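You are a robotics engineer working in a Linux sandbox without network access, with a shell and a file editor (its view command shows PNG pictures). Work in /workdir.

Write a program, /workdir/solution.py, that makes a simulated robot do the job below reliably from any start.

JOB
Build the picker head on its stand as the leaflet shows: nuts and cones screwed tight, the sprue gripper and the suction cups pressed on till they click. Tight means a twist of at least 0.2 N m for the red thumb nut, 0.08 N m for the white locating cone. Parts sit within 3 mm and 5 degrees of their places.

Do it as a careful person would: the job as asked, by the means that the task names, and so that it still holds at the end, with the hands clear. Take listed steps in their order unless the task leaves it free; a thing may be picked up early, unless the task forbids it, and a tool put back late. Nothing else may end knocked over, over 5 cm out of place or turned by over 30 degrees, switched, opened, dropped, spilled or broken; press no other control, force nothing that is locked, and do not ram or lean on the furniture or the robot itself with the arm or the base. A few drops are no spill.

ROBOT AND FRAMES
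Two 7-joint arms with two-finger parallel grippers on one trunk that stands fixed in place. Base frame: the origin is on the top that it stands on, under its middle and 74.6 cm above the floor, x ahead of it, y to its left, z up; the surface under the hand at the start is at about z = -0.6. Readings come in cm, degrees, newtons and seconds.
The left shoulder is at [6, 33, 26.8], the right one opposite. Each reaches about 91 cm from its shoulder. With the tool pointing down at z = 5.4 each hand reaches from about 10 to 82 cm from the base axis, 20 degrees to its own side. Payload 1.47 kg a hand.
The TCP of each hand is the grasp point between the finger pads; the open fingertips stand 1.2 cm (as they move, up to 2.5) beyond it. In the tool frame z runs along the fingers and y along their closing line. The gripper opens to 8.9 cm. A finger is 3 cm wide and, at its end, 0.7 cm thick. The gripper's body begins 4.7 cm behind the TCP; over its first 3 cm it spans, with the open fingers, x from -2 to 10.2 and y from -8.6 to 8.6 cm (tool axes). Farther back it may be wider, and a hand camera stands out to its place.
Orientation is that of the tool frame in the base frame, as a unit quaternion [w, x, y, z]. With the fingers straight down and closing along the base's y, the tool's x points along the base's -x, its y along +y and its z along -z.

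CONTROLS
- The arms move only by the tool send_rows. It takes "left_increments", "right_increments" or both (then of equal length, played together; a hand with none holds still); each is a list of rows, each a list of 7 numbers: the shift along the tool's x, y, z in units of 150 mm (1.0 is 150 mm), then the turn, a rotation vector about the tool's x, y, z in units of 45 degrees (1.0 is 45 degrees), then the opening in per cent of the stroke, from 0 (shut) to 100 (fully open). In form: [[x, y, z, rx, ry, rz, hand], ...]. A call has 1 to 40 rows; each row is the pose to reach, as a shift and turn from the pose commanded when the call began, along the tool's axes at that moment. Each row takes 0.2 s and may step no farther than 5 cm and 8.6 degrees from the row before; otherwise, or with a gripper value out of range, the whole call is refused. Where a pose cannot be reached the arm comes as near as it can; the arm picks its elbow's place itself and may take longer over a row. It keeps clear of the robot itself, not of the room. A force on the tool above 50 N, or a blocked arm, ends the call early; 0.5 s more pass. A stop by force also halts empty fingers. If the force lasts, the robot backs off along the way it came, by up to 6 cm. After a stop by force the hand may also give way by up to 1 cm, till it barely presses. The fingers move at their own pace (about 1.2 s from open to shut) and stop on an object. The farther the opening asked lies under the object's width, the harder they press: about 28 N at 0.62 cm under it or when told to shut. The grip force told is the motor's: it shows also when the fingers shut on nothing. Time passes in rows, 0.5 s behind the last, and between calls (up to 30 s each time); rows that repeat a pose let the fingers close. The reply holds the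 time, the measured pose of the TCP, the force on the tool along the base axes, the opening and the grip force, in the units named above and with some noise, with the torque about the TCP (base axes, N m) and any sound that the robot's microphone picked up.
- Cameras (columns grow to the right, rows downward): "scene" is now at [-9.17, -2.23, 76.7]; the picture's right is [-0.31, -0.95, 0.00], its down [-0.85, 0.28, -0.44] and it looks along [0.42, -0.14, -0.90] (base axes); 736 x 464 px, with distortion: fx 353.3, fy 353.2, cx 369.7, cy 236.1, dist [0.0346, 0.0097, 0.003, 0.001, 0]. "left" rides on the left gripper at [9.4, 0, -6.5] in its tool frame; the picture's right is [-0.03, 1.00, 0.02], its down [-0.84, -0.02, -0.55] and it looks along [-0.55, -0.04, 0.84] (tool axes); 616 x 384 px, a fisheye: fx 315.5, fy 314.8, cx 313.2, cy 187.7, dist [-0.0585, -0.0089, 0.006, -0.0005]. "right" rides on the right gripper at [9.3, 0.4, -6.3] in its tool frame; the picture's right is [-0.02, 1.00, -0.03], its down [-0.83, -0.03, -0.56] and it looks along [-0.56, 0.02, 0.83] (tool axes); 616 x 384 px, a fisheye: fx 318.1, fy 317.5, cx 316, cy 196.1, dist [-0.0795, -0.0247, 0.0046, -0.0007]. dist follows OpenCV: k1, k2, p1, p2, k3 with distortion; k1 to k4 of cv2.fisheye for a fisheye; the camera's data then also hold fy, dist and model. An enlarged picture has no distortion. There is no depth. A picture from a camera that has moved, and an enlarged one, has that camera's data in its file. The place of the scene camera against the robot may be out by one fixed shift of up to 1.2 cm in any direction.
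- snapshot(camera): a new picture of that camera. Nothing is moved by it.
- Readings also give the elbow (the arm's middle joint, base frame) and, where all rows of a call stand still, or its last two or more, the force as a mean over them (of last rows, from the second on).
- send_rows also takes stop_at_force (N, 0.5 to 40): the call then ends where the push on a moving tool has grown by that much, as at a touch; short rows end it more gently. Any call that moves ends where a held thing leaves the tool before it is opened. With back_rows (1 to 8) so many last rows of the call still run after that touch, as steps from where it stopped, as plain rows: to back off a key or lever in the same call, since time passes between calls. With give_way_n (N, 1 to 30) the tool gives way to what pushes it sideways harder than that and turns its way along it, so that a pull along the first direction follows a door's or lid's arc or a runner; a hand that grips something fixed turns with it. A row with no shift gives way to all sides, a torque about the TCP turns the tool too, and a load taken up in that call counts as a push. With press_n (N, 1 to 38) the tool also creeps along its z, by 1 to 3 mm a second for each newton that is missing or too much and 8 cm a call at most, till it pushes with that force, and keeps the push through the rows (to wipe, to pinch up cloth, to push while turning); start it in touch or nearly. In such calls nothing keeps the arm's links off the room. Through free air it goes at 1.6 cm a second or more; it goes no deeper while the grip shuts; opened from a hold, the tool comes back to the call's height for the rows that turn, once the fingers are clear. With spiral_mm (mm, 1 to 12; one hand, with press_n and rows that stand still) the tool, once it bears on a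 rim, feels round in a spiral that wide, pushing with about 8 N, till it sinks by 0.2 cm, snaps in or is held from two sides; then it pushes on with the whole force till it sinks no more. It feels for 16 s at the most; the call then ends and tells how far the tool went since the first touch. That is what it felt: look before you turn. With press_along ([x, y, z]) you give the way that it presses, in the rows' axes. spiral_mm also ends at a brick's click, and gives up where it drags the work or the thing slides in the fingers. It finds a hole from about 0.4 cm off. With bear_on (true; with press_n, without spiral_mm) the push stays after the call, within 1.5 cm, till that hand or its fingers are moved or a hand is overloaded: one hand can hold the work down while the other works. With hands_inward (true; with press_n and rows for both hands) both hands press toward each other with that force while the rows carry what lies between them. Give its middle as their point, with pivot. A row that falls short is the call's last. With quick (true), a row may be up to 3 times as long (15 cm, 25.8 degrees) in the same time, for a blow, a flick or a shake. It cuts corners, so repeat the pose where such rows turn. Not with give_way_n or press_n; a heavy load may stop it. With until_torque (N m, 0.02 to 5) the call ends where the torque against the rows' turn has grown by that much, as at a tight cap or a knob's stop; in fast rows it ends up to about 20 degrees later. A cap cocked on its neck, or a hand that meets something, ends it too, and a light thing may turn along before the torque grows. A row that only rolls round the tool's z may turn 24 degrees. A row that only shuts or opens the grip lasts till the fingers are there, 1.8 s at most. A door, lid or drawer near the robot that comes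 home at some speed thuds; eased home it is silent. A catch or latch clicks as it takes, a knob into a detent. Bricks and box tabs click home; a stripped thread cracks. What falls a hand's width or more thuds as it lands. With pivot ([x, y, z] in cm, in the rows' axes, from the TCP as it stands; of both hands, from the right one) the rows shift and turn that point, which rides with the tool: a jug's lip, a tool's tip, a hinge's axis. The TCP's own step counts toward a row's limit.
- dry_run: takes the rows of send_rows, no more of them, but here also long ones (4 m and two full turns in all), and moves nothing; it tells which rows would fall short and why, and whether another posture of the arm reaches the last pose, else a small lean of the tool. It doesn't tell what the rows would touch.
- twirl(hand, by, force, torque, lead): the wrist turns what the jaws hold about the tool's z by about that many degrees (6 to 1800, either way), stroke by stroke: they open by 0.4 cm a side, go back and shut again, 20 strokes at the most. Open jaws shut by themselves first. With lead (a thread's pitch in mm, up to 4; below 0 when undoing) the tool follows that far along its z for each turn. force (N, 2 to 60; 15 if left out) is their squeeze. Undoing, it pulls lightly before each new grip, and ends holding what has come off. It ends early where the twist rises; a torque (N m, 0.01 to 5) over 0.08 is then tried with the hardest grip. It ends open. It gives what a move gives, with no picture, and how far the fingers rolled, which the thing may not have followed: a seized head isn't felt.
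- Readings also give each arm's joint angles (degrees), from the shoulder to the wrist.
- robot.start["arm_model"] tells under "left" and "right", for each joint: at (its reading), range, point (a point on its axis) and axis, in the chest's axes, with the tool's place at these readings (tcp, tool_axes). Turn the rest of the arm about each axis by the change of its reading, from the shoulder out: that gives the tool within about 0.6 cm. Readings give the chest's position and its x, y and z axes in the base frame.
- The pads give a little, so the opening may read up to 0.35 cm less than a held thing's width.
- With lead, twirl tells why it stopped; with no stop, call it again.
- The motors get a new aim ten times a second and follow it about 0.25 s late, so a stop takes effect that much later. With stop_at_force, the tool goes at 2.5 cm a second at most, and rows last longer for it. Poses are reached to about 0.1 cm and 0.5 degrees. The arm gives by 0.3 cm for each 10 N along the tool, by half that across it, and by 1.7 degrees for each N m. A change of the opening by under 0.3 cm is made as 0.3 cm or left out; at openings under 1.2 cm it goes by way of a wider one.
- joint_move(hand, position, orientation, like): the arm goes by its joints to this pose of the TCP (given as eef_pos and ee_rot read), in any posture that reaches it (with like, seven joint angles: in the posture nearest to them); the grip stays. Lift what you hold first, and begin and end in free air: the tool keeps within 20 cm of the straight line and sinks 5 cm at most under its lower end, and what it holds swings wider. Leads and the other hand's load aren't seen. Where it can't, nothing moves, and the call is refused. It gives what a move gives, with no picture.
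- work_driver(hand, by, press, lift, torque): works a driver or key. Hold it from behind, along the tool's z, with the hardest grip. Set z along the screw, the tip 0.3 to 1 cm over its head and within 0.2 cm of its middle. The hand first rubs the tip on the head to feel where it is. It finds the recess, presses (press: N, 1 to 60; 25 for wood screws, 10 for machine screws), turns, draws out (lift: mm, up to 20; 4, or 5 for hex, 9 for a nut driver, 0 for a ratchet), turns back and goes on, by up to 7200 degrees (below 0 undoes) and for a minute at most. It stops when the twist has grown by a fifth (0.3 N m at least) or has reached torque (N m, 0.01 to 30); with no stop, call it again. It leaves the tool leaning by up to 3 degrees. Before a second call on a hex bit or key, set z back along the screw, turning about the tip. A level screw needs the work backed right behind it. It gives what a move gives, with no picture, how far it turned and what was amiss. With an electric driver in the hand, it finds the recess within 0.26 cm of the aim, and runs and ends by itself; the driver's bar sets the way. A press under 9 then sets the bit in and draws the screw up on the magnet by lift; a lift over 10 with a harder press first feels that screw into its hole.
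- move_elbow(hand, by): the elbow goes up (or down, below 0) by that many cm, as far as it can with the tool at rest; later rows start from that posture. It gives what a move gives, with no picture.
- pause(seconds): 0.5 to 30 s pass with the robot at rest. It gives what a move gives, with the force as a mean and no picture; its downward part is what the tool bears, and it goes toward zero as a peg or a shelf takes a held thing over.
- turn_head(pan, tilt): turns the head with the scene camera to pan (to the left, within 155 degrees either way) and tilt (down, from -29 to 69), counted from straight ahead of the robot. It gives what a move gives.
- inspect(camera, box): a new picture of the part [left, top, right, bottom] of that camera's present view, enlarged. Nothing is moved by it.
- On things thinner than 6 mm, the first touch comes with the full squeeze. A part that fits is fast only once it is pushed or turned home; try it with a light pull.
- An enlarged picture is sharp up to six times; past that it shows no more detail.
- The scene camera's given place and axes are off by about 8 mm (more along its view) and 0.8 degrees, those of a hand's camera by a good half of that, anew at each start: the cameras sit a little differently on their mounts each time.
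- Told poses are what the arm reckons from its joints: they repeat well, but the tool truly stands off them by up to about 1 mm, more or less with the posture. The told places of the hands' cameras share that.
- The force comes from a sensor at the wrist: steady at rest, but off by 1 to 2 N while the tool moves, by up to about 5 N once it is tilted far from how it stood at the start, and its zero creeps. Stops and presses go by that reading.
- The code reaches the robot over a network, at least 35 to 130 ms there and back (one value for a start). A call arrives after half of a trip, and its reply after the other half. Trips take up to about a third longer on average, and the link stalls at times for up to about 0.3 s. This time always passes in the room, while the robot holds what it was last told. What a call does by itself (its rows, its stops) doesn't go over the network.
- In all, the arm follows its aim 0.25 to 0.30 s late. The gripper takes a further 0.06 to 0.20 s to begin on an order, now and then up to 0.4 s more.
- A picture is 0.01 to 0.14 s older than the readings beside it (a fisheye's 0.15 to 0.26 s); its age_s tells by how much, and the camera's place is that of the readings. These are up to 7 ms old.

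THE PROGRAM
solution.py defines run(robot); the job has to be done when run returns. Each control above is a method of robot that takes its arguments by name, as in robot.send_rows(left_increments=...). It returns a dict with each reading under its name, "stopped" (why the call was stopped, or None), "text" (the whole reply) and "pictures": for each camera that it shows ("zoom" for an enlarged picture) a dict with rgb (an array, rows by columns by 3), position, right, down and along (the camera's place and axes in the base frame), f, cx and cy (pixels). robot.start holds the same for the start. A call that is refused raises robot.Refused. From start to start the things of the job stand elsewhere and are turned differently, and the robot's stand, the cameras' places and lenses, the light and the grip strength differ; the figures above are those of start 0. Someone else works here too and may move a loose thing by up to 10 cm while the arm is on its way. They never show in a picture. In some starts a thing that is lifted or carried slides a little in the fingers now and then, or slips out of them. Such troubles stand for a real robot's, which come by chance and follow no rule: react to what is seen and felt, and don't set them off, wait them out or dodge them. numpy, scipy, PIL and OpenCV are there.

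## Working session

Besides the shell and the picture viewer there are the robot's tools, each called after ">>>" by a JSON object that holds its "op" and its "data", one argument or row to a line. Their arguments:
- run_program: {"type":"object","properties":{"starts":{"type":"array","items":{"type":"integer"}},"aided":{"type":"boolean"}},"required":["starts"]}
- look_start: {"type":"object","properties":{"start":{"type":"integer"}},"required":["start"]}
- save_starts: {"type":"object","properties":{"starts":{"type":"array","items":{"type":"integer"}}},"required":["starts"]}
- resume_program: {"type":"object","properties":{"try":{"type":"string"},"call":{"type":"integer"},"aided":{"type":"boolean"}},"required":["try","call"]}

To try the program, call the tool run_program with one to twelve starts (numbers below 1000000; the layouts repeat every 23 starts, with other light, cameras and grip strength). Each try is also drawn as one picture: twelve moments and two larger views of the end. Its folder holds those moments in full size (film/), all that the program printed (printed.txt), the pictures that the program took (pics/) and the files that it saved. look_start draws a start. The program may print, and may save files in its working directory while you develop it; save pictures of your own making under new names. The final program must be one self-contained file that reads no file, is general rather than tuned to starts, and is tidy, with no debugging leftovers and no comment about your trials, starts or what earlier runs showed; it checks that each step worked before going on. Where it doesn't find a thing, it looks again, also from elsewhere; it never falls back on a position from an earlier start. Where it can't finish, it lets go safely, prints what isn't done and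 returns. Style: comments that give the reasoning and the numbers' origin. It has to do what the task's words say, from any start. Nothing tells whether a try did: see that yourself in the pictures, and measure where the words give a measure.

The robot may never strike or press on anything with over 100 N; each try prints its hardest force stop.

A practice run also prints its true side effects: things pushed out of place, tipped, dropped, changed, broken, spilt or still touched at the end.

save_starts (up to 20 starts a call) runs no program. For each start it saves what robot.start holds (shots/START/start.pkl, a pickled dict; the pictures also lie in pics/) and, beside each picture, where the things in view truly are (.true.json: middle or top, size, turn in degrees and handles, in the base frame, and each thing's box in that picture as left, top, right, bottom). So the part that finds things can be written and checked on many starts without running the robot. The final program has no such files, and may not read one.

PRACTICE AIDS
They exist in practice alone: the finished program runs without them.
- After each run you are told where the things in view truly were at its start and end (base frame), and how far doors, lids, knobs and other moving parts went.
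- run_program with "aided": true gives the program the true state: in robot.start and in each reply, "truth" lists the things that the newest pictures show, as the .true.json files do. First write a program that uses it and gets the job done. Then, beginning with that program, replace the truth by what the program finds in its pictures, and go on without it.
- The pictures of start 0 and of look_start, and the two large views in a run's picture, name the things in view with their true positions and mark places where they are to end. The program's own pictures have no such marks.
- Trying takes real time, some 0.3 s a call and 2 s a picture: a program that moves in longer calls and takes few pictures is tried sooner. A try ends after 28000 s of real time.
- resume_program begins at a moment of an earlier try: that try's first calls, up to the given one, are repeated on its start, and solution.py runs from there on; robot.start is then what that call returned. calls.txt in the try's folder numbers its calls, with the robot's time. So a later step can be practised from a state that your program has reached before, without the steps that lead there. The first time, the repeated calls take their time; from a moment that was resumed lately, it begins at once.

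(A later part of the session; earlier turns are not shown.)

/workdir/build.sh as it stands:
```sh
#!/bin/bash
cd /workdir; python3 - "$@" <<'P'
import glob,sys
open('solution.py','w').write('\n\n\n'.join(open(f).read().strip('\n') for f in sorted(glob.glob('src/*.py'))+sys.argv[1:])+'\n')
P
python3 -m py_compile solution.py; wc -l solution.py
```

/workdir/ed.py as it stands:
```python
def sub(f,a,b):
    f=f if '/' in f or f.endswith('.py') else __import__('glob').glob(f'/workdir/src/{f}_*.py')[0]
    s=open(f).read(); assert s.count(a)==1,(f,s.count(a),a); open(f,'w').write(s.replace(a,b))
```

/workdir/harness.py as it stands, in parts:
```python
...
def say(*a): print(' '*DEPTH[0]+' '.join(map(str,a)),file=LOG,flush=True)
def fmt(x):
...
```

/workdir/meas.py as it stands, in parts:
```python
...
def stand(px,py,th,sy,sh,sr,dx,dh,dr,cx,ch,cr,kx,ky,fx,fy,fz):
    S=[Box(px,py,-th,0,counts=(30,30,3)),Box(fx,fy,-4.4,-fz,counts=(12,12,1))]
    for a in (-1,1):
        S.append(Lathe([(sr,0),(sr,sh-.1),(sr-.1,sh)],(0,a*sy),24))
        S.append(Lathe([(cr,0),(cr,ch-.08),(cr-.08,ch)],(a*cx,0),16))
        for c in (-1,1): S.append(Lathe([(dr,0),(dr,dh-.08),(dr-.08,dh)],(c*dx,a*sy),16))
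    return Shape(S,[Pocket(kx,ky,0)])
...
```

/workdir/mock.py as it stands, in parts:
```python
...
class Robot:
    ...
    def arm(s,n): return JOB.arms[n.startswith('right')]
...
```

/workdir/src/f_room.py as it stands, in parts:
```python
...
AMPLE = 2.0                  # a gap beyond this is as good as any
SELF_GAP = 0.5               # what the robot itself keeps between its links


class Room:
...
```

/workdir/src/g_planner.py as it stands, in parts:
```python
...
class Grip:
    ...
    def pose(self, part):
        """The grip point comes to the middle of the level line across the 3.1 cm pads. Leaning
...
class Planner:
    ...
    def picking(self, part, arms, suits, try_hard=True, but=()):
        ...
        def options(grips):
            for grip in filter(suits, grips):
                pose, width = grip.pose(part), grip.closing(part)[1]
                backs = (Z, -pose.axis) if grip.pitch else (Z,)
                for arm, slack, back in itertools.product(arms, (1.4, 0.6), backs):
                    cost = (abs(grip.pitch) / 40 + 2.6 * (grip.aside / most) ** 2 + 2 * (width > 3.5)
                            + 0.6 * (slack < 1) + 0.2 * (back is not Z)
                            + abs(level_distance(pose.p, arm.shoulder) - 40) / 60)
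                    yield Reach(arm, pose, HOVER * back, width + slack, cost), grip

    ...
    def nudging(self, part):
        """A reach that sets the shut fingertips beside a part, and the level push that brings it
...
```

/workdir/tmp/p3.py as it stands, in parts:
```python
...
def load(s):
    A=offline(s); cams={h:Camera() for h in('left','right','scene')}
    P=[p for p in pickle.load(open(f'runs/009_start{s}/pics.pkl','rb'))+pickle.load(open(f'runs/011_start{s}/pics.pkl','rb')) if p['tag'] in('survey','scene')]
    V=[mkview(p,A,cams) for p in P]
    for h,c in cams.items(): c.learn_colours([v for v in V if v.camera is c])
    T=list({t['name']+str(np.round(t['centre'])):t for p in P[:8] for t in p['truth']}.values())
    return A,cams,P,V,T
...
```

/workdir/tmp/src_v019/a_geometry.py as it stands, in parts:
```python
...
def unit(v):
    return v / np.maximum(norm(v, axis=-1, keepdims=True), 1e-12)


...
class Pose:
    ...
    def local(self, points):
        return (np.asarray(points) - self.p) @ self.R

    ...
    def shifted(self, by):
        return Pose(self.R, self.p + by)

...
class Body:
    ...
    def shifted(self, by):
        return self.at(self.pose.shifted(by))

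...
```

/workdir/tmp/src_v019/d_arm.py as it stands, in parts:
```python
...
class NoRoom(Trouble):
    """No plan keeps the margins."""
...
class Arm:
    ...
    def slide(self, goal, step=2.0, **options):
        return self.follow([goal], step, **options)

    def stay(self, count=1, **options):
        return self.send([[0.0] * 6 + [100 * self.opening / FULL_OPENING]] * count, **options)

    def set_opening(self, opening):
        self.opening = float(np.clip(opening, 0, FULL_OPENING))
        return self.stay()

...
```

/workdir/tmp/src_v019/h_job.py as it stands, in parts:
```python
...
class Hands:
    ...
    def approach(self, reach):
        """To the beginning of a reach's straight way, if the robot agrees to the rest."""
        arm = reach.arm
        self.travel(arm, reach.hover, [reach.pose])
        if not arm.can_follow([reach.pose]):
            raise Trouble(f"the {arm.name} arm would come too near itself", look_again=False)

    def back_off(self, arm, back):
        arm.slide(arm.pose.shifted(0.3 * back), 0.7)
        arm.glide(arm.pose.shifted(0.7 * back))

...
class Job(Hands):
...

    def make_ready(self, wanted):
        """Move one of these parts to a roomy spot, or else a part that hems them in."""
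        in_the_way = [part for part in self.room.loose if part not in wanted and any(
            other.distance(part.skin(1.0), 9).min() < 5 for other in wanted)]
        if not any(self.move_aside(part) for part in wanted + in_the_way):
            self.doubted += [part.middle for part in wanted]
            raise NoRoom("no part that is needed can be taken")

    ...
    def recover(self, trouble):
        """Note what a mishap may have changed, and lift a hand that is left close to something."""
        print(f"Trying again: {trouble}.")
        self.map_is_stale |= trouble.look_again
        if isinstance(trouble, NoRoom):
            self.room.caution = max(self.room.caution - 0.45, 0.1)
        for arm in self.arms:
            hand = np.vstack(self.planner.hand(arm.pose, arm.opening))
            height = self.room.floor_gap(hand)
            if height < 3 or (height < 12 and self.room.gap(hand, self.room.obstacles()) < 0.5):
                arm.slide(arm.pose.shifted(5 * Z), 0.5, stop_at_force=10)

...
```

```bash
cd /workdir && grep -h "CUP direct\|CUP hard\|CUP light" runs/020_start*/log.txt | cut -c1-260; grep -n "SQUEEZE" src/*.py; cat ed.py; cat lg.py
```

```text
CUP direct 2.3/4 2.3/4 2.3/3 | 1.9/20 2.5/8! 2.4/7! | 2.3/4 2.3/4 2.3/4 | 2.0/21 2.5/10! 2.3/5 | 2.2/10 2.7/1! 2.2/4 | 2.3/4 2.3/4 2.3/4
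CUP light 2.4/2 2.4/2 2.4/2 | 2.5/2 2.5/2 2.5/2 | 2.4/2 2.4/2 2.4/2 | 2.5/2 2.5/2 2.5/2 | 2.4/2 2.4/2 2.4/2 | 2.5/2 2.5/2 2.5/1
CUP hard 2.1/9 2.1/9 2.1/9 | 2.0/10 2.0/10 2.0/11 | 2.1/9 2.1/9 2.1/9 | 2.0/10 2.0/10 2.0/10 | 2.0/10 2.0/10 2.0/10 | 2.0/10 2.0/10 2.0/10
CUP direct 2.0/13 2.2/9! 2.9/0 | 2.0/5 2.0/5 2.0/5 | 2.0/5 2.0/5 2.0/5 | 2.0/5 2.0/5 2.0/5 | 2.1/4 2.1/4 2.1/5 | 1.9/13 2.3/10! 2.3/7!
CUP light 2.2/3 2.2/2 2.2/2 | 2.3/2 2.3/1 2.3/2 | 2.2/1 2.2/3 2.2/3 | 2.3/2 2.3/2 2.3/1 | 2.2/2 2.2/2 2.2/2 | 2.2/2 2.2/2 2.2/2
CUP hard 1.8/12 1.8/12 1.8/11 | 1.8/11 1.8/12 1.8/11 | 1.9/10 1.9/11 1.9/11 | 1.8/12 1.8/11 1.8/12 | 1.8/11 1.8/12 1.8/11 | 1.8/12 1.8/11 1.8/11
src/b_shapes.py:149:SQUEEZE = 0.62               # so far under a thing's width, the fingers press with 28 N
src/h_job.py:279:            arm.set_opening(width - SQUEEZE)
src/h_job.py:316:        width = arm.opening + SQUEEZE
def sub(f,a,b):
    f=f if '/' in f or f.endswith('.py') else __import__('glob').glob(f'/workdir/src/{f}_*.py')[0]
    s=open(f).read(); assert s.count(a)==1,(f,s.count(a),a); open(f,'w').write(s.replace(a,b))
"""lg.py RUN            -> troubles with context
   lg.py RUN a b [all]  -> calls a..b"""
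import sys,glob,re
for run in sorted(glob.glob(f'/workdir/runs/{sys.argv[1]}'+('' if '_' in sys.argv[1] else '*'))):
    L=open(run+'/log.txt').read().split('\n')
    def short(l):
        l=re.sub(r'stopped in row \d+ \(\w+ hand\): ','',l).replace('the force on the tool changed by as much as was asked','touch').replace("{'stop_at_force': ","{s")
        return re.sub(r'^ +',lambda m:' '*(len(m.group())//2),l).replace(', ',' ').replace("'",'')[:230]
    if len(sys.argv)==2:
        print('##',run[14:]); n=0
        for l in L:
            m=re.match(r' *\. (\d+)',l); n=int(m.group(1)) if m else n
            if 'TROUBLE' in l or 'REFUSED' in l or 'thud' in l or ('STOP' in l and not any(w in l for w in('as much as was asked','rose to the torque','sank and bears'))): print(n,short(l).strip())
        print('fills',[int(l.split()[-1]) for l in L if l.startswith('=== FILL')],'spirals',sum('spiral_mm' in l for l in L),'end',n)
    else:
        n=0
        for l in L:
            m=re.match(r' *\. (\d+)',l); n=int(m.group(1)) if m else n
            if int(sys.argv[2])<=n<=int(sys.argv[3]) and (len(sys.argv)>4 or not re.search(r'joint_move(?!.*STOP)|snapshot|inspect [LR]|dry_run . \d+$|go_to_any|< route . = \(',l)): print(short(l))
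```

```bash
cd /workdir && python3 lg.py 017 | cut -c1-170; python3 lg.py 019 | cut -c1-170; grep -l "left the fingers" runs/*/log.txt
```

```text
## 017_start0
90 . REFUSED joint_move right [34.284404107919116 -4.705861510180959 40.00000004421579] the robot refused: it found no way there; nothing moved
423 . REFUSED joint_move right [36.50254670910236 2.6593958053024522 9.51013350598008] the robot refused: it found no way there; nothing moved
899 . 899 1826.3 rows R 2 [29.55 -42.74 2.40] F [1.3 1.4 1.2] w 2.31 8.6 STOP: the held thing left the tool
948 . 948 1892.0 rows R 2 [21.46 -8.33 2.56] F [1.6 2.0 0.5] w 2.88 0.2 STOP: the held thing left the tool
fills [104, 202, 233, 278, 360, 403, 483, 574, 606, 671, 707, 739, 791, 883, 939] spirals 6 end 1024
## 017_start1
fills [111, 141, 178, 221, 272, 372, 448, 576, 604, 641, 678, 731, 782, 834, 899] spirals 4 end 955
## 017_start3
135 . 135 240.1 rows L 3 [25.36 -29.29 9.34] F [-0.3 -0.2 0.1] w 1.24 0.1 STOP: the held thing left the tool
138 ! pick TROUBLE the locating cone left the fingers
248 ! pick TROUBLE the fingers did not get the rail
454 . 454 1121.4 joint_move L [37.68 7.64 13.80] F [-0.3 0.4 0.7] w 1.24 0.1 [36 -5 2 138 -0 46 -33] UNLIKE [48 5 0 123 0 51 19] STOP: stopped (left hand): the held thing
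457 ! approach TROUBLE the locating cone left the fingers
599 . 599 1409.3 joint_move L [27.54 -12.77 16.47] F [-0.7 0.8 1.4] w 1.24 0.1 [65 11 0 114 0 55 -30] UNLIKE [67 13 0 112 -0 55 -23] STOP: stopped (left hand): the held t
602 ! approach TROUBLE the locating cone left the fingers
642 ! make_ready TROUBLE no part that is needed can be taken
fills [124, 233, 315, 359, 402, 544, 719, 803, 834, 872, 909, 980, 1037, 1098, 1154] spirals 8 end 1209
## 017_start5
93 . REFUSED joint_move right [34.25999732784136 -4.711453966601155 40.00000032529747] the robot refused: it found no way there; nothing moved
806 . REFUSED joint_move right [40.6179942580508 -12.994764702066625 40.00000032529748] the robot refused: it found no way there; nothing moved
882 ! pick TROUBLE the fingers did not get the suction cup
931 . 931 1796.5 rows R 2 [28.56 -6.10 2.52] F [-0.1 -0.8 0.8] w 2.84 1.0 STOP: the held thing left the tool
fills [109, 138, 180, 224, 290, 399, 480, 597, 625, 668, 708, 741, 801, 860, 976] spirals 4 end 1058
## 017_start6
798 ! pick TROUBLE the cup stem needs another grip
fills [101, 214, 279, 323, 413, 484, 564, 686, 715, 755, 793, 834, 885, 934, 991] spirals 9 end 1069
## 017_start7
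147 ! pick TROUBLE the fingers met something on the way to the rail
308 . 308 657.4 joint_move R [38.13 -41.21 22.24] F [0.7 -0.9 0.2] w 1.92 0.0 [-15 -27 0 143 0 64 76] UNLIKE [19 -11 0 129 0 63 -16] STOP: stopped (right hand): the held 
311 ! approach TROUBLE the thumb nut left the fingers
742 . 742 1583.5 joint_move L [33.22 -17.03 32.11] F [0.4 0.9 1.4] w 1.03 0.1 [58 18 4 79 -1 82 -88] STOP: stopped (left hand): the held thing left the tool [heard: thud 
745 ! approach TROUBLE the cup stem left the fingers
888 ! insert TROUBLE the cup stem does not go onto its seat
980 . REFUSED joint_move right [33.80328627738919 -3.731071948662759 9.951298801940615] the robot refused: it found no way there; nothing moved
fills [112, 213, 244, 295, 443, 523, 591, 683, 723, 855, 940, 1029, 1089, 1166, 1225] spirals 8 end 1280
## 017_start8
145 . REFUSED joint_move left [16.607356859458967 -29.65776040861103 9.747820303170592] the robot refused: it found no way there; nothing moved
338 ! screw_tight TROUBLE the left arm was held up
fills [117, 199, 235, 284, 357, 443, 525, 636, 671, 743, 780, 812, 874, 929, 1017] spirals 6 end 1110
## 017_start9
126 . 126 246.0 rows L 2 [16.65 -31.39 2.52] F [0.0 -0.5 0.3] w 2.52 1.1 STOP: the held thing left the tool
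127 . 127 247.8 rows L 2 [16.66 -31.41 2.53] F [0.1 0.7 0.5] w 2.41 8.9 STOP: the held thing left the tool
128 . 128 249.2 rows L 2 [16.66 -31.41 2.54] F [0.2 0.5 0.2] w 2.41 8.6 STOP: the held thing left the tool
129 . 129 250.5 rows L 2 [16.67 -31.43 2.55] F [0.4 0.4 -0.2] w 2.41 10.1 STOP: the held thing left the tool
190 ! pick TROUBLE the fingers did not get the rail
409 . REFUSED joint_move left [10.265168283922009 -24.143080107185305 21.420926737770472] the robot refused: it found no way there; nothing moved
410 ! approach TROUBLE the left arm was held up
410 . REFUSED joint_move left [30.887273213475545 -16.319226408308268 11.926328251833194] the robot refused: it found no way there; nothing moved
411 . REFUSED joint_move left [35.722370037607746 0.612416718238137 9.648905524858819] the robot refused: it found no way there; nothing moved
512 . REFUSED joint_move right [32.67188290028121 0.39768920841594735 9.564838256865926] the robot refused: it found no way there; nothing moved
937 . 937 1888.7 rows R 2 [9.83 14.29 2.52] F [0.2 0.1 0.0] w 2.44 8.0 STOP: the held thing left the tool
1093 . 1093 2093.4 rows L 1 [23.50 -42.47 2.49] F [-0.1 0.6 -0.1] w 2.41 8.7 STOP: the held thing left the tool
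1118 . 1118 2127.8 rows L 2 [15.83 -0.97 2.54] F [0.4 0.8 0.8] w 2.26 11.8 STOP: the held thing left the tool
fills [101, 175, 258, 304, 384, 471, 575, 674, 719, 791, 828, 861, 920, 1021, 1077] spirals 2 end 1165
## 019_start10
161 ! approach TROUBLE there is no clear way for the right arm
376 . REFUSED joint_move right [24.114955257565853 13.698096528488115 9.779624100823339] the robot refused: it found no way there; nothing moved
446 . REFUSED joint_move right [29.31670780007444 20.19254448871984 9.96136603707112] the robot refused: it found no way there; nothing moved
886 . 886 1816.9 rows R 2 [23.44 -45.55 2.78] F [-0.5 -0.5 0.1] w 2.41 8.1 STOP: the held thing left the tool
fills [83, 135, 220, 264, 353, 431, 502, 628, 656, 689, 726, 759, 813, 871, 931] spirals 5 end 1011
## 019_start11
460 . REFUSED joint_move right [20.168077168241698 6.494183486140798 9.631387160180868] the robot refused: it found no way there; nothing moved
fills [106, 135, 168, 213, 263, 338, 417, 527, 558, 591, 628, 659, 725, 785, 841] spirals 6 end 892
## 019_start2
150 . 150 257.8 rows R 1 [21.26 4.88 2.45] F [-0.2 0.4 0.1] w 2.44 8.0 STOP: the held thing left the tool
151 . 151 259.5 rows R 2 [21.23 4.88 2.44] F [0.0 0.1 0.2] w 2.48 7.5 STOP: the held thing left the tool
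152 . 152 261.1 rows R 2 [21.22 4.89 2.45] F [-0.9 0.5 0.9] w 2.56 2.1 STOP: the held thing left the tool
153 . 153 262.5 rows R 2 [21.23 4.87 2.46] F [0.0 0.3 -0.3] w 2.84 1.0 STOP: the held thing left the tool
554 ! approach TROUBLE there is no clear way for the left arm
803 . 803 1824.2 rows R 2 [18.06 24.27 2.34] F [0.5 -0.5 0.8] w 2.4 9.9 STOP: the held thing left the tool
804 . 804 1825.2 rows R 2 [18.06 24.27 2.35] F [0.4 -0.7 0.7] w 2.44 6.9 STOP: the held thing left the tool
806 . 806 1827.5 rows R 4 [18.07 24.29 2.93] F [0.7 -0.2 0.6] w 2.52 8.4 STOP: the held thing left the tool
945 . 945 2056.9 rows L 1 [23.19 -17.68 2.35] F [0.2 0.6 0.1] w 2.32 3.8 STOP: the held thing left the tool
996 . 996 2120.5 rows R 2 [13.73 0.68 2.40] F [1.1 0.0 0.2] w 2.48 9.7 STOP: the held thing left the tool
997 . 997 2122.1 rows R 2 [13.73 0.67 2.40] F [1.2 -0.1 0.1] w 2.8 0.9 STOP: the held thing left the tool
998 . 998 2123.7 rows R 2 [13.74 0.67 2.42] F [1.1 0.0 0.0] w 2.6 1.3 STOP: the held thing left the tool
999 . 999 2125.9 rows R 2 [13.74 0.69 2.42] F [1.1 -0.2 0.3] w 2.32 4.3 STOP: the held thing left the tool
1000 . 1000 2127.6 rows R 3 [13.76 0.69 4.59] F [1.3 -0.7 1.1] w 2.16 0.5 STOP: the held thing left the tool
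1004 ! pick TROUBLE the suction cup left the fingers
1083 . 1083 2260.4 rows R 2 [28.91 -20.46 2.42] F [1.0 -0.8 0.9] w 2.56 3.1 STOP: the held thing left the tool
1084 . 1084 2262.0 rows R 2 [28.92 -20.45 2.44] F [1.0 -0.1 0.5] w 2.52 8.3 STOP: the held thing left the tool
1085 . 1085 2263.3 rows R 2 [28.92 -20.45 2.45] F [1.3 -0.2 0.6] w 2.36 4.8 STOP: the held thing left the tool
fills [88, 198, 234, 280, 354, 425, 534, 642, 671, 705, 742, 788, 856, 908, 986] spirals 9 end 1133
## 019_start26
121 . REFUSED joint_move left [45.47880042848725 30.628143930364878 4.43449836904696] the robot refused: it found no way there; nothing moved
619 . REFUSED joint_move left [21.914105693722462 -41.90972425308612 10.808829864586713] the robot refused: it found no way there; nothing moved
679 . 679 1601.7 rows L 2 [13.75 -18.39 2.15] F [-0.3 -0.7 0.7] w 2.32 3.8 STOP: the held thing left the tool
737 . 737 1670.6 rows L 1 [16.88 9.26 2.15] F [-0.6 -0.6 0.1] w 2.36 3.3 STOP: the held thing left the tool
738 . 738 1672.3 rows L 2 [16.87 9.27 2.16] F [-0.6 -0.6 0.5] w 2.24 9.5 STOP: the held thing left the tool
802 ! pick TROUBLE the suction cup needs another grip
811 . 811 1773.6 rows R 2 [31.20 -51.05 2.11] F [0.1 0.4 0.9] w 2.2 6.7 STOP: the held thing left the tool
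fills [105, 165, 195, 239, 283, 328, 413, 494, 524, 572, 609, 669, 727, 790, 852] spirals 9 end 905
## 019_start30
435 . REFUSED joint_move left [35.40008472319684 2.973393239890342 6.0721921160829435] the robot refused: it found no way there; nothing moved
fills [132, 187, 216, 267, 346, 421, 492, 587, 627, 667, 705, 767, 824, 888, 946] spirals 6 end 1000
## 019_start4
112 ! pick TROUBLE the cup stem needs another grip
332 . REFUSED joint_move left [43.989024693037514 0.9898591502939382 9.789203751348616] the robot refused: it found no way there; nothing moved
758 ! pick TROUBLE the suction cup needs another grip
944 . 944 1948.8 rows R 2 [23.93 -43.50 3.22] F [-0.3 1.0 0.3] w 2.28 2.1 STOP: the held thing left the tool
945 . 945 1950.4 rows R 2 [23.93 -43.49 3.22] F [0.0 1.5 -0.2] w 2.69 0.1 STOP: the held thing left the tool
fills [106, 161, 190, 235, 316, 396, 468, 582, 618, 651, 690, 753, 805, 859, 928] spirals 5 end 1021
## 019_start48
184 ! pick TROUBLE the fingers did not get the rail
fills [88, 165, 266, 321, 400, 476, 549, 651, 681, 715, 754, 793, 859, 932, 1011] spirals 10 end 1091
## 019_start52
424 ! pick TROUBLE the fingers did not get the locating cone
fills [101, 213, 273, 317, 408, 534, 603, 725, 754, 794, 831, 861, 912, 967, 1030] spirals 7 end 1094
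runs/015_start2/log.txt
runs/015_start4/log.txt
runs/017_start3/log.txt
runs/017_start7/log.txt
runs/018_start3/log.txt
runs/019_start2/log.txt
```

```bash
cd /workdir && PYTHONPATH=. python3 - <<'E'
from ed import sub
sub('b','SQUEEZE = 0.62               # so far under a thing\'s width, the fingers press with 28 N',
 'SQUEEZE = 1.0                # so far under its width, a hard part gets 28 N and a rubber cup 10 N')
sub('g','''+ 0.6 * (slack < 1) + 0.2 * (back is not Z)
''','''+ 4 * grip.rise ** 2 + 0.6 * (slack < 1) + 0.2 * (back is not Z)
''')
sub('h','''    def make_ready(self, wanted):
        """Move one of these parts to a roomy spot, or else a part that hems them in."""
''','''    def nudge(self, part):
        """Push a part that no grip fits with the shut fingertips. Tells whether there was a way."""
        plan = self.planner.nudging(part)
        if plan:
            (reach, push), arm = plan, plan[0].arm
            self.planner.shunned.append(reach)
            arm.set_opening(0)
            self.approach(reach)
            if not arm.slide(reach.pose, 0.5, stop_at_force=4)["stopped"]:
                arm.slide(reach.pose.shifted(push), 0.3, stop_at_force=6)
                arm.slide(arm.pose.shifted(-0.3 * unit(push)))
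            self.back_off(arm, reach.back)
        return bool(plan)

    def make_ready(self, wanted):
        """Move one of these parts to a roomy spot, or else a part that hems them in. A push comes
        last, when even the narrowest margins leave no grip."""
''')
sub('h','''            self.doubted += [part.middle for part in wanted]
            raise NoRoom("no part''','''            if self.room.caution > LEAST_CAUTION or not any(map(self.nudge, wanted)):
                self.doubted += [part.middle for part in wanted]
            raise NoRoom("no part''')
sub('h','max(self.room.caution - 0.45, 0.1)','max(self.room.caution - 0.5, LEAST_CAUTION)')
sub('f','''SELF_GAP = 0.5               # what the robot itself keeps between its links
''','''SELF_GAP = 0.5               # what the robot itself keeps between its links
LEAST_CAUTION = 0.1
''')
E
cat mock.py | head -150
```

```text
"""mock.py SEED...  kinematic mock of the whole job (seeds <100: known layouts). Logs in tmp/mock/SEED/."""
import os,sys,glob,copy
os.environ['OMP_NUM_THREADS']=os.environ['OPENBLAS_NUM_THREADS']='1'
exec(open('/workdir/dev.py').read())
NAMES={'rail':RAIL,'nut':NUT,'cone':CONE,'gripper':SPRUE,'stem':STEM,'cup':CUP}
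LAY=pickle.load(open('/workdir/tmp/layouts.pkl','rb'))
def place(kind,k,level,xy,yaw,rest=0):
    p=list(resting_parts(kind,k,level))[rest].spun(yaw); return p.shifted([xy[0]-p.middle[0],xy[1]-p.middle[1],0])
def sep(a,b): return b.distance(a.skin(.4),3).min()
def layout(seed):
    rng=np.random.default_rng(seed); s=seed if seed<100 else list(LAY)[seed%8]; l=LAY[s]; b=l['bench']; lv=l['level']; k=l['stand'][2]
    M=Pose() if seed<100 else Pose().turned(turn(Z,rng.uniform(-5,5)),l['stand'][0]).shifted([rng.uniform(-1,2),rng.uniform(-2,2),0])
    if seed>=100: k=rng.uniform(.92,1.07)
    room=Room(fixed(Box(2*b[2][0],2*b[2][1],-1,0),pose=M@Pose(turn(Z,b[1]),b[0]))); room.level=lv
    room.stand=Body(STAND,M@Pose(turn(Z,b[1]+90),[*l['stand'][0][:2],lv+4.4*k]),k)
    for t in l['T']:
        P=M@Pose(turn(Z,t['yaw']),[*t['centre'][:2],lv])
        if t['name']=='leaflet': room.leaflet=Body(LEAFLET_SHAPE,P,t['size'][0]/43.5)
        if t['name']=='stem rack': room.rack=Body(RACK_SHAPE,P,k)
        if seed<100 and (kind:=NAMES.get(t['name'].split()[-1])): room.loose.append(place(kind,k,lv,t['centre'],t['yaw']))
    if seed>=100:
        rel={kind:[] for kind in KINDS}
        for m in LAY.values():
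            for t in m['T']:
                if (kind:=NAMES.get(t['name'].split()[-1])): rel[kind].append(Pose(turn(Z,m['bench'][1]),m['stand'][0]).local(np.array(t['centre'])))
        F=Pose(room.bench.pose.R,room.stand.pose.p)
        for kind in KINDS:
            pool=rel[kind] if kind is RAIL else rel[kind]*3+sum((rel[q] for q in KINDS[1:]),[])
            while room.lacking(kind):
                p=place(kind,k,lv,F(pool[rng.integers(len(pool))]+rng.normal(0,3.5,3)),rng.uniform(0,360))
                if fits_in(room,p): room.loose.append(p)
    return room
def fits_in(room,p):
    return inset(room.bench,p.skin(1)).min()>4 and all(sep(p,o)>(.2 if o.shape in(STAND,STAND_FOOT) and p.spins_freely else .9) for o in room.bodies()) and min(level_distance(p.middle,f.pose.p) for f in ARM_FEET+[MAST[0]])>10 and norm(p.middle)<75
class Robot:
    class Refused(Exception): pass
    def __init__(s): s.start=pickle.load(open('/workdir/shots/0/start.pkl','rb')); s.worst=[]
    def out(s,arm=None,q=None,T=None,stopped=None,text=''):
        r=dict(stopped=stopped,text=text,pictures={})
        if arm:
            x,y,z,w=Rotation.from_matrix(T.R).as_quat(); n=arm.name
            r.update({n+'_eef_pos':T.p,n+'_ee_rot':[w,x,y,z],n+'_joint angles':q,n+'_gripper_width':arm.opening,n+'_grasp_force':20,n+'_contact_force':[0,0,0]})
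        return r
    def arm(s,n): return JOB.arms[n.startswith('right')]
    def pause(s,**k): return s.out()
    def dry_run(s,**k): return s.out()
    def joint_move(s,hand,like,**k): a=s.arm(hand); q=np.array(like); return s.out(a,q,a.forward(q)[0])
    def twirl(s,hand,**k):
        a=s.arm(hand); q=a.joints; q[6]=RNG.uniform(-170,170); return s.out(a,q,Pose(a.forward(q)[0].R,a.pose.p),'rose to the torque') if min(JOB.planner.gaps(a,a.forward(q)[0],q,a.opening,[(m,.5) for m in MAST]))>-.5 else s.out(stopped='rose to the torque')
    def send_rows(s,**k):
        key=[n for n in k if n.endswith('_increments')][0]; a=s.arm(key); r=np.array(k[key][-1]); T=a.pose@Pose(turn(r[3:6],45),r[:3]*15); q=a.posture(T)
        if q is None or abs(q-a.joints).max()>200:
            q=a.joints
            for _ in range(20):
                F,P,A=a.forward(q); J=np.vstack([np.cross(A,F.p-P).T*np.pi/180,A.T/5]); q=np.clip(q+J.T@np.linalg.solve(J@J.T+1e-4*np.eye(6),np.r_[T.p-F.p,turn_vector(T.R@F.R.T)/5]),*(a.limits+[-3,3]).T)
            T=a.forward(q)[0]
        return s.out(a,q,T,text='heard: snap' if a.opening==0 else '')
def prepare(self):
    self.room=ROOM; self.planner=Planner(self.room,self.arms)
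    for arm in self.arms:
        P=next(P for P in(arm.perch(b*arm.inward,r,40,90) for b,r in((-10,25),(20,36),(30,36),(-40,30))) if min(self.planner.gaps(arm,P,arm.posture(P),8.9,ROOM.obstacles()))>1)
        self.link('joint_move',hand=arm.name,like=arm.posture(P).tolist())
def update_map(self,views=()): self.map_is_stale=False; STAT['maps']+=1
def locate(self,arm,part):
    if getattr(part,'seen',0): return part
    seen=part.spun(0 if part.spins_freely else RNG.normal(0,1.)).shifted([*RNG.normal(0,.07,2),0]); seen.seen=1; self.room.loose[self.room.loose.index(part)]=seen; return seen
_insert=Job.insert
def insert(self,arm,seat): _insert(self,arm,seat); seat.there=1
def inspect_seat(self,arm,seat): arm.set_opening(6); return (seat,0.) if getattr(seat,'there',0) else (None,None)
_put=Job.put_down
def put_down(self,arm): STAT['puts']+=1; return _put(self,arm)
for f in(prepare,update_map,locate,insert,inspect_seat,put_down): setattr(Job,f.__name__,f)
Hands.look_along_bench=lambda s:ROOM.bench; Job.measure_load=lambda s,a:None; Job.seat_as_seen=lambda s,v,seat,o=():seat; Hands.view=lambda *a:None; Arm.picture=lambda *a:None
def setup(seed):
    global RNG,ROOM,STAT
    d=f'/workdir/tmp/mock/{seed}'; os.makedirs(d,exist_ok=True); os.chdir(d); RNG=np.random.default_rng(seed); STAT=dict(maps=0,puts=0)
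    exec(compile(open('/workdir/harness.py').read(),'/workdir/harness.py','exec'),globals()); globals()['record']=lambda *a:None
def one(seed):
    global ROOM,MAXT
    os.system(f'rm -rf /workdir/tmp/mock/{seed}'); setup(seed); ROOM=layout(seed); exec(open('/workdir/main.py').read(),globals()); MAXT=8
    import io,contextlib,collections
    t=time.process_time(); buf=io.StringIO(); say('MAP',fmt(ROOM.loose),'stand',fmt(ROOM.stand))
    with contextlib.redirect_stdout(buf): run(Robot())
    C=collections.Counter(l.replace('Trying again: ','') for l in buf.getvalue().splitlines() if 'is built' not in l)
    print(seed,'built',len(ROOM.built),f'{time.process_time()-t:.0f}s',NCALL[0],STAT['puts'],STAT['maps'],dict(C) or '',flush=True)
if __name__=='__main__':
    for seed in map(int,sys.argv[1:]):
        if len(sys.argv)==2: one(seed)
        elif not os.fork(): one(seed); os._exit(0)
        else: os.wait()
```

```bash
cd /workdir && cat src/e_finding.py; cat tmp/s8.py
```

```text
# ---------------------------------------------------------- finding things

class Chart:
    """A grid over the bench on which pictures are laid, as if seen from straight above."""

    def __init__(self, views, low, high, cell, known=()):
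        self.views, self.cell = views, cell
        self.places = lattice(*(np.arange(a, b, cell) for a, b in zip(low[:2], high[:2])), [0])[:, :, 0]
        self.masks = [view.uncovered(known) for view in views]
        self.free = np.ones(self.places.shape[:2], bool)      # not taken up by a known thing
        self.on_bench = self.free.copy()
        self.layers = {}

    def layer(self, colour, level):
        """For each view, how much each place shows of a colour and how well it is seen."""
        for view, mask in zip(self.views, self.masks):
            pixels = view.project(self.places + level * Z)
            steepness = unit(view.pose.p - self.places - level * Z)[..., 2]
            yield sample(view.colours[colour], pixels), sample(mask, pixels) * steepness ** 4

    def mean(self, colour, level):
        key = colour, round(2 * level) / 2
        if key not in self.layers:
            shown, seen = np.swapaxes(list(self.layer(*key)), 0, 1)
            self.layers[key] = (shown * seen).sum(0) / (seen.sum(0) + 1e-3)
        return self.layers[key] * self.free

    def hidden(self, level, share=0.01):
        """The places at a level through which under this share of the pictures show the bench."""
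        shown, seen = np.swapaxes(list(self.layer("bench", level)), 0, 1)
        seen = seen > 0.01
        return ((seen & (shown > 0.3)).sum(0) < share * seen.sum(0)) & self.free & self.on_bench

    def cross_out(self, body, margin):
        """Leave out the places that a body takes up, at any height."""
        near = norm((self.places - body.middle)[..., :2], axis=-1) < body.radius + margin
        heights = body.skin(max(body.radius / 8, 0.4))[:, 2]
        for z in np.linspace(heights.min(), heights.max(), 5):
            self.free[near] &= body.distance(self.places[near] + z * Z, margin + 0.1) > margin

    def match(self, body, image, level, yaws):
        """Where a layer best fills a body's section at a level and leaves its rim empty.
        The body is given at x = y = 0. Gives the merit, at most 1, and the body at that place."""
        steps = np.arange(0, body.radius + norm(body.middle[:2]) + 1.5, self.cell)
        patch = lattice(*[np.r_[-steps[:0:-1], steps]] * 2, [level])[:, :, 0]
        gap = replace(body, shape=Shape(body.shape.solids[:1])).distance(patch, 9)
        inside, rim = gap < 0.05, (gap > 0.3) & (gap < 0.9 + body.radius / 12)
        kernel = (inside / inside.sum() - rim / rim.sum()).astype(np.float32)
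        image, found = image.astype(np.float32), []
        for yaw in yaws:
            spin = cv2.getRotationMatrix2D((len(steps) - 1,) * 2, float(yaw), 1)
            merit = cv2.filter2D(image, -1, cv2.warpAffine(kernel, spin, kernel.shape),
                                 borderType=cv2.BORDER_CONSTANT) * self.on_bench
            found.append((merit.max(), yaw, merit.argmax()))
        merit, yaw, index = max(found)
        return merit, body.at(Pose(turn(Z, yaw), self.places.reshape(-1, 3)[index]) @ body.pose)


def find_bench(views):
    """The bench top as a thin slab whose x points to its far edge."""
    chart = Chart(views, (-60, -120), (110, 120), 1.0)
    shown = ndimage.binary_opening(chart.mean("bench", 0) > 0.8, iterations=2)
    labels, _ = ndimage.label(ndimage.binary_closing(shown, iterations=2))
    large = (labels > 0) & (np.bincount(labels.ravel())[labels] > 120)
    middle, (size_x, size_y), yaw = cv2.minAreaRect(chart.places[large][:, :2].astype(np.float32))
    if size_x > size_y:
        size_x, size_y, yaw = size_y, size_x, yaw + 90
    return fixed(Box(size_x, size_y, -1, 0), pose=Pose(turn(Z, wrap(2 * yaw) / 2), (*middle, 0)))


def inset(bench, points):
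    """How far inside the bench's outline points lie."""
    return (bench.shape.half - abs(bench.pose.local(points)))[..., :2].min(-1)


def bench_chart(views, bench, cell, known):
    corners = bench.skin(200)
    chart = Chart(views, corners.min(0) - 2, corners.max(0) + 2, cell, [*MAST, *ARM_PLUGS, *known])
    chart.on_bench = inset(bench, chart.places) > 1.5
    for foot in ARM_FEET:
        chart.free &= norm(chart.places - foot.pose.p, axis=-1) > 8
    return chart


def find_leaflet(views, bench, level):
    chart = bench_chart(views, bench, 1.0, [])
    merit, leaflet = chart.match(Body(LEAFLET_SHAPE, Pose(p=level * Z)), chart.hidden(level),
                                 level + 0.1, range(0, 180, 2))
    if merit < 0.35:
        return None
    guesses = [replace(leaflet.spun(yaw), scale=scale)
               for yaw in spaced(-4.5, 4.5, 1.5) for scale in spaced(0.92, 1.08, 0.02)]
    views = [view.only("bench") for view in views]
    leaflet = search_body(views, guesses, 4.5, 0.5)
    return fit_body(views, leaflet, [1, 1, 0.01, 0.01, 0.01, 2], reach=0.8)[0]


def find_stand(views, bench, known):
    """The stand's rough place: the one dark square of its size."""
    chart = bench_chart(views, bench, 0.5, [*ARM_FEET, *known])
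    merit, stand = chart.match(Body(STAND, Pose(p=4 * Z)), chart.mean("dark", 3.5), 3.5, range(0, 90, 5))
    if merit < 0.25:
        return None
    guesses = [stand.spun(quarter + yaw) for quarter in (0, 90) for yaw in range(-15, 16, 3)]
    return search_body(views, guesses, 2, 0.4)


def sight_stand(view, stand, quarters):
    """The stand as one close picture shows it: its place, and its outline on the edges there."""
    fits = []
    for quarter in quarters:
        guesses = [replace(stand.spun(quarter + yaw), scale=stand.scale * factor)
                   for yaw in spaced(-3, 3, 1.5) for factor in spaced(0.88, 1.12, 0.03)]
        body = search_body([view], guesses, 1.8, 0.2)
        fits.append(fit_body([view], body, [1, 1, 1, 1.5, 1.5, 2], reach=0.3))
    body, share = max(fits, key=lambda fit: fit[1])
    return (body, Outline(view, body, view.own_bodies).match(3)) if share > 0.35 else (stand, None)


def adjust_cameras(outlines, stand, cameras, top=None):
    """Fit the stand's place and size and the cameras' seats to all outlines at once. Each
    picture may have been taken 0.5 mm off its told place. `top` is the plate's felt height."""
    def unpack(x):
        pose = Pose(turn(Z, heading(stand.pose.R[:, 0]) + x[3]), start + x[:3])
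        fixes = [Pose().nudged(step) for step in x[5:17].reshape(2, 6)]
        return Body(STAND, pose, 1 + x[4]), fixes, x[17:].reshape(-1, 3)

    def misses(x):
        body, fixes, slips = unpack(x)
        return np.concatenate([
            o.misses(body, (o.view.told @ fixes[cameras.index(o.view.camera)]).shifted(slip))
            for o, slip in zip(outlines, slips)])

    start = np.array([*stand.pose.p[:2], stand.pose.p[2] if top is None else top])
    spread = np.r_[2, 2, 1 if top is None else 0.02, 3, 0.1, [0.5] * 12, [0.05] * 3 * len(outlines)]
    x, weights = np.zeros(len(spread)), np.concatenate([o.weights for o in outlines]) / 10
    for tolerance in (100, 30, 10, 3, 1.5, 1):
        x = robust_fit(misses, weights * tolerance ** 2, x, spread, tolerance)
    stand, fixes, _ = unpack(x)
    for camera, fix in zip(cameras, fixes):
        camera.fix = fix
    return stand


def resting_parts(kind, scale, level):
    """A part in each of its resting poses, with its grip point over x = y = 0."""
    for R in kind.rests:
        part = Part(kind.shape, Pose(R), scale, kind)
        yield part.shifted(-part.grip_point).resting_on(level)


def match_part(chart, part):
    yaws = [0] if part.spins_freely else range(0, 180, 3) if part.kind is RAIL else range(0, 360, 10)
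    level = part.grip_point[2]
    return chart.match(part, chart.mean(part.kind.colour, level), level, yaws)


def fit_resting(views, part, span, others):
    """A resting part's exact place and the share of its outline seen, from a rough place."""
    step = max(0.1, 1.2 / max(view.pixels_per_cm(part.middle) for view in views))
    swing = np.degrees(0.7 / part.radius)
    yaws = [0] if part.spins_freely else spaced(-swing, swing, swing / 3)
    fits = []
    for end in (0, 180) if 45 < part.lean < 135 and part.kind is not RAIL else (0,):
        body = search_body(views, [part.swung(end + yaw) for yaw in yaws], span, step, others)
        spread = [0.3, 0.3, 0.02, 0.05, 0.05, 0.01 if part.spins_freely else 4]
        fits.append(fit_body(views, body, spread, others, reach=2 * step))
    return max(fits, key=lambda fit: fit[1])


def best_views(views, body, others, count=3):
    """The views that show the most of a body, and from nearest."""
    def worth(view):
        points = body.skin(1.5)
        seen = view.shows(view.project(points)) & in_sight(points, view.pose.p, others)
        return seen.mean() * view.pixels_per_cm(body.middle) * sample(
            view.unhidden, view.project(points)[None]).mean()

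    return sorted(views, key=worth)[-count:]


def pick_out(chart, kind, scale, level, others):
    """How sure the most likely part of a kind on a chart is, by colour and edges, and that part."""
    matches = [match_part(chart, part) for part in resting_parts(kind, scale, level)]
    best, found = max(merit for merit, _ in matches), [(0, None)]
    for rest, (merit, part) in enumerate(matches):
        if merit > max(0.7 * best, 0.15):
            part, share = fit_resting(best_views(chart.views, part, others), part, 0.8, others)
            # Where the pictures leave it open, a part more likely lies in its steadiest way.
            found.append((merit / 2 + share - 0.1 * (rest > 0), part))
    return max(found, key=lambda pair: pair[0])


class Haze:
    """How well pictures agree on a part's colour at each point in space. It serves to find a
    dropped part, which may lie on or against anything."""

    def __init__(self, views, kind, known):
        self.views, self.kind, self.known = views, kind, known
        hiding = [body for body in known if body.shape not in (STAND, STAND_FOOT, ARM_FOOT)]
        alike = [body for body in hiding if getattr(body, "kind", kind).colour == kind.colour]
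        # A pixel that a known thing covers speaks neither for the part nor against it.
        self.images = [np.maximum(view.colours[kind.colour] * view.uncovered(alike),
                                  0.35 * (1 - view.uncovered(hiding))) for view in views]

    def __call__(self, points):
        return np.mean([sample(image, view.project(points))
                        for view, image in zip(self.views, self.images)], 0)

    def peaks(self, low, high):
        """The places in a box where the colour is densest, the best first."""
        points = lattice(*(np.arange(a, b, 0.5) for a, b in zip(low, high)))
        haze = ndimage.gaussian_filter([self(plane) for plane in points], 1.3)
        tops = (haze == ndimage.maximum_filter(haze, 11)) & (haze > 0.4)
        return list(points[tops][np.argsort(-haze[tops])])

    def part_at(self, place, scale):
        """The part at a peak, and the share of its outline seen. Many random attitudes each creep
        to where they fill the colour best; the edges then choose among them."""
        shape, random, count = self.kind.shape, np.random.default_rng(0), 300
        skin = scale * (shape.solids[0].skin(0.9) - shape.middle)
        turns = Rotation.random(count, random).as_matrix()
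        places, merits = np.tile(place, (count, 1)), np.zeros(count)
        for size in np.geomspace(1.5, 0.1, 120):
            twists = random.normal(0, size / norm(shape.half), (count, 3))
            new_turns = Rotation.from_rotvec(twists).as_matrix() @ turns
            new_places = places + random.normal(0, size / 2, (count, 3))
            merit = self(skin @ new_turns.transpose(0, 2, 1) + new_places[:, None]).mean(1)
            k = merit > merits
            turns[k], places[k], merits[k] = new_turns[k], new_places[k], merit[k]
        guesses = [Part(shape, Pose(turns[k], places[k]) @ Pose(p=-scale * shape.middle), scale,
                        self.kind) for k in np.argsort(-merits)[:120]]
        found = [search_body(self.views, guesses[k::8], 0.45, 0.15, self.known, (X, Y, Z))
                 for k in range(8)]
        for reach in (0.4, 0.25):
            part, share = max((fit_body(self.views, part, [0.5] * 3 + [20] * 3, self.known, reach=reach)
                               for part in found), key=lambda fit: fit[1])
            found = [part, part.swung(180, part.pose.R[:, 0])]
        return part, share


class Clutter:
    """Whatever else stands on the bench: the space that few pictures see through."""

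    def __init__(self, chart, level, parts):
        footprint = ndimage.binary_opening(chart.hidden(level, 0.4), np.ones((2, 2)))
        heights = np.cumprod([chart.hidden(level + z, 0.2) for z in range(1, 10)], 0).sum(0)
        heights = ndimage.maximum_filter(heights * footprint, 5)
        # Round a part, only what is clearly taller than it counts.
        for part in parts:
            chart.cross_out(part, 2)
        footprint &= chart.free | (heights > 7)
        # What is 9 cm high may have a top too thin to show, like an aerial.
        heights = footprint * np.where(heights < 9, heights + 2, TALLEST_THING - 7)
        filled = heights[..., None] > np.arange(TALLEST_THING)
        self.field = ndimage.distance_transform_edt(~np.pad(filled, 12)).astype(np.float32) - 0.5
        self.corner = chart.places[0, 0] + level * Z - 12
        self.middle, self.radius = self.corner, np.inf

    def distance(self, points, within):
        cells = np.moveaxis(points - self.corner, -1, 0)
        return np.minimum(ndimage.map_coordinates(self.field, cells, order=1, cval=within), within)
exec(open('/workdir/mdbg.py').read())
def cases():
    f=open('tmp/hard.pkl','rb'); A=offline(0)
    for _ in range(13):
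        s,step,R,p=pickle.load(f); room=layout(s); K=KINDS[step]; room.built=[room.seat(k,q) for k in KINDS[:step] for q in k.seats]
        part=Part(K.shape,Pose(R,p),room.scale,K); room.loose=[q for q in room.loose if q.kind in KINDS[step:] and level_distance(q.middle,room.stand.middle)>14 and norm(q.middle-p)>8]+[part]
        yield Planner(room,[A['left'],A['right']]),part
    for s in (0,1,3,5,7,10):
        j=load_state(f'tmp/stray_{s}.gz'); room=j.room; base=[p for p in room.loose if all(norm(p.middle-q.middle)>.6 for q in j.strays)]; rails=list(room.built)
        for p in j.strays:
            step=KINDS.index(p.kind); room.built=rails
            if room.lies_on_the_work(p) or (s==10 and p.kind is SPRUE):
                room.built=rails+[b for k in KINDS[1:step] for q in k.seats if (b:=room.seat(k,q)).distance(p.skin(.4)).min()>0]
                room.loose=[q for q in base if q.kind in KINDS[step:]]+[p]; yield j.planner,p
if __name__=='__main__' and ARGS:
  for n,(pl,p) in enumerate(cases()):
    if n%2!=int(ARGS[0]): continue
    room=pl.room; t0=time.time(); out=[n,p.kind.name[-4:],round(p.lean),fmt(room.stand.pose.local(p.middle))]; room.caution=.1
    for _ in range(3):
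        if r:=pl.moving(p): out+=['GRIP',fmt(r[1].rise)]; break
        r=pl.nudging(p)
        if not r: out+=['NONE']; break
        out+=['push',fmt(r[1]@room.stand.pose.R[:,:2]),fmt(r[0].cost)]; room.loose.remove(p); p=p.shifted(r[1]); room.loose.append(p)
    print(*out,round(time.time()-t0),flush=True)
```

```bash
cd /workdir && cat > x9.py <<'E'
MAXT=45; _arr=Arm.check_arrival; DROP={}
def arrival(self,reply,goal):
    rng=DROP.setdefault('rng',np.random.default_rng(int(abs(JOB.link.robot.start['pictures']['left']['f'])*1000)))
    if self.load and not reply['stopped'] and DROP.get('n',0)<6 and rng.random()<.035:
        DROP['n']=DROP.get('n',0)+1; say('TROUBLE FORCED DROP',self.load.kind.name,fmt(JOB.room.stand.pose.local(self.pose.p)))
        o=self.opening; self.set_opening(self.width+1.2); self.stay(4); self.set_opening(o)
    return _arr(self,reply,goal)
Arm.check_arrival=arrival
E
./build.sh; (python3 mock.py 2 & python3 mock.py 105; wait); ./build.sh harness.py x9.py main.py
```

```text
2465 solution.py
105 built 15 72s 562 3 0 
2 built 6 209s 912 41 6 {'there is no clear way for the left arm.': 2, 'no sprue gripper could be made ready.': 6, 'too many troubles': 1}
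2588 solution.py
```

```bash
cd /workdir && grep -v "joint_move\|rows\|dry_run\|approach\|route\|measure_load" tmp/mock/2/log.txt | awk '/FILL 6/{f=1} f' | head -40 | cut -c1-200
```

```text
=== FILL 6 gripper@[26.00 14.90 6.80]/0 call 302
< direct gripper@[26.00 14.90 6.80]/0 (gripper@[32.40 -22.30 0.46]/90) = None
> make_ready (gripper@[32.40 -22.30 0.46]/90)
 > move_aside gripper@[32.40 -22.30 0.46]/90
  < moving gripper@[32.40 -22.30 0.46]/90 = (L[32.35 -22.29 2.56]y-10p-27o4.1c1.0 G(-10,-27,0.0))
  > pick gripper@[32.40 -22.30 0.46]/90 L[32.35 -22.29 2.56]y-10p-27o4.1c1.0 G(-10,-27,0.0)
   > locate L gripper@[32.40 -22.30 0.46]/90
   < locate  = gripper@[32.48 -22.25 0.46]/90
  > put_down L
 < move_aside  = True
< direct gripper@[26.00 14.90 6.80]/0 (gripper@[24.90 -19.00 3.10]/0) = (gripper@[24.90 -19.00 3.10]/0 L[24.90 -19.00 5.08]y0p0o4.1c0.3 G(0,0,0.0))
> pick gripper@[24.90 -19.00 3.10]/0 L[24.90 -19.00 5.08]y0p0o4.1c0.3 G(0,0,0.0)
> recover there is no clear way for the left arm
< direct gripper@[26.00 14.90 6.80]/0 (gripper@[24.90 -19.00 3.10]/0) = (gripper@[24.90 -19.00 3.10]/0 L[24.90 -19.00 5.08]y-180p0o4.1c2.3 G(180,0,0.0))
> pick gripper@[24.90 -19.00 3.10]/0 L[24.90 -19.00 5.08]y-180p0o4.1c2.3 G(180,0,0.0)
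> recover there is no clear way for the left arm
< direct gripper@[26.00 14.90 6.80]/0 (gripper@[24.90 -19.00 3.10]/0) = None
> make_ready (gripper@[24.90 -19.00 3.10]/0)
 > move_aside gripper@[24.90 -19.00 3.10]/0
  < moving gripper@[24.90 -19.00 3.10]/0 = (R[24.90 -18.57 4.82]y-90p-27o3.5c1.2 G(-90,-27,0.0))
  > pick gripper@[24.90 -19.00 3.10]/0 R[24.90 -18.57 4.82]y-90p-27o3.5c1.2 G(-90,-27,0.0)
   > locate R gripper@[24.90 -19.00 3.10]/0
   < locate  = gripper@[24.92 -19.01 3.10]/0
  > put_down R
 < move_aside  = True
< direct gripper@[26.00 14.90 6.80]/0 (gripper@[23.50 -17.60 3.10]/0) = None
> make_ready (gripper@[23.50 -17.60 3.10]/0)
 > move_aside gripper@[23.50 -17.60 3.10]/0
  < moving gripper@[23.50 -17.60 3.10]/0 = (R[23.50 -17.17 4.82]y-90p-27o3.5c1.1 G(-90,-27,0.0))
  > pick gripper@[23.50 -17.60 3.10]/0 R[23.50 -17.17 4.82]y-90p-27o3.5c1.1 G(-90,-27,0.0)
   > locate R gripper@[23.50 -17.60 3.10]/0
   < locate  = gripper@[23.42 -17.63 3.10]/0
  > put_down R
 < move_aside  = True
< direct gripper@[26.00 14.90 6.80]/0 (gripper@[23.50 -17.60 3.10]/0) = None
> make_ready (gripper@[23.50 -17.60 3.10]/0)
 > move_aside gripper@[23.50 -17.60 3.10]/0
  < moving gripper@[23.50 -17.60 3.10]/0 = (R[23.50 -17.17 4.82]y-90p-27o3.5c1.1 G(-90,-27,0.0))
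  > pick gripper@[23.50 -17.60 3.10]/0 R[23.50 -17.17 4.82]y-90p-27o3.5c1.1 G(-90,-27,0.0)
   > locate R gripper@[23.50 -17.60 3.10]/0
```

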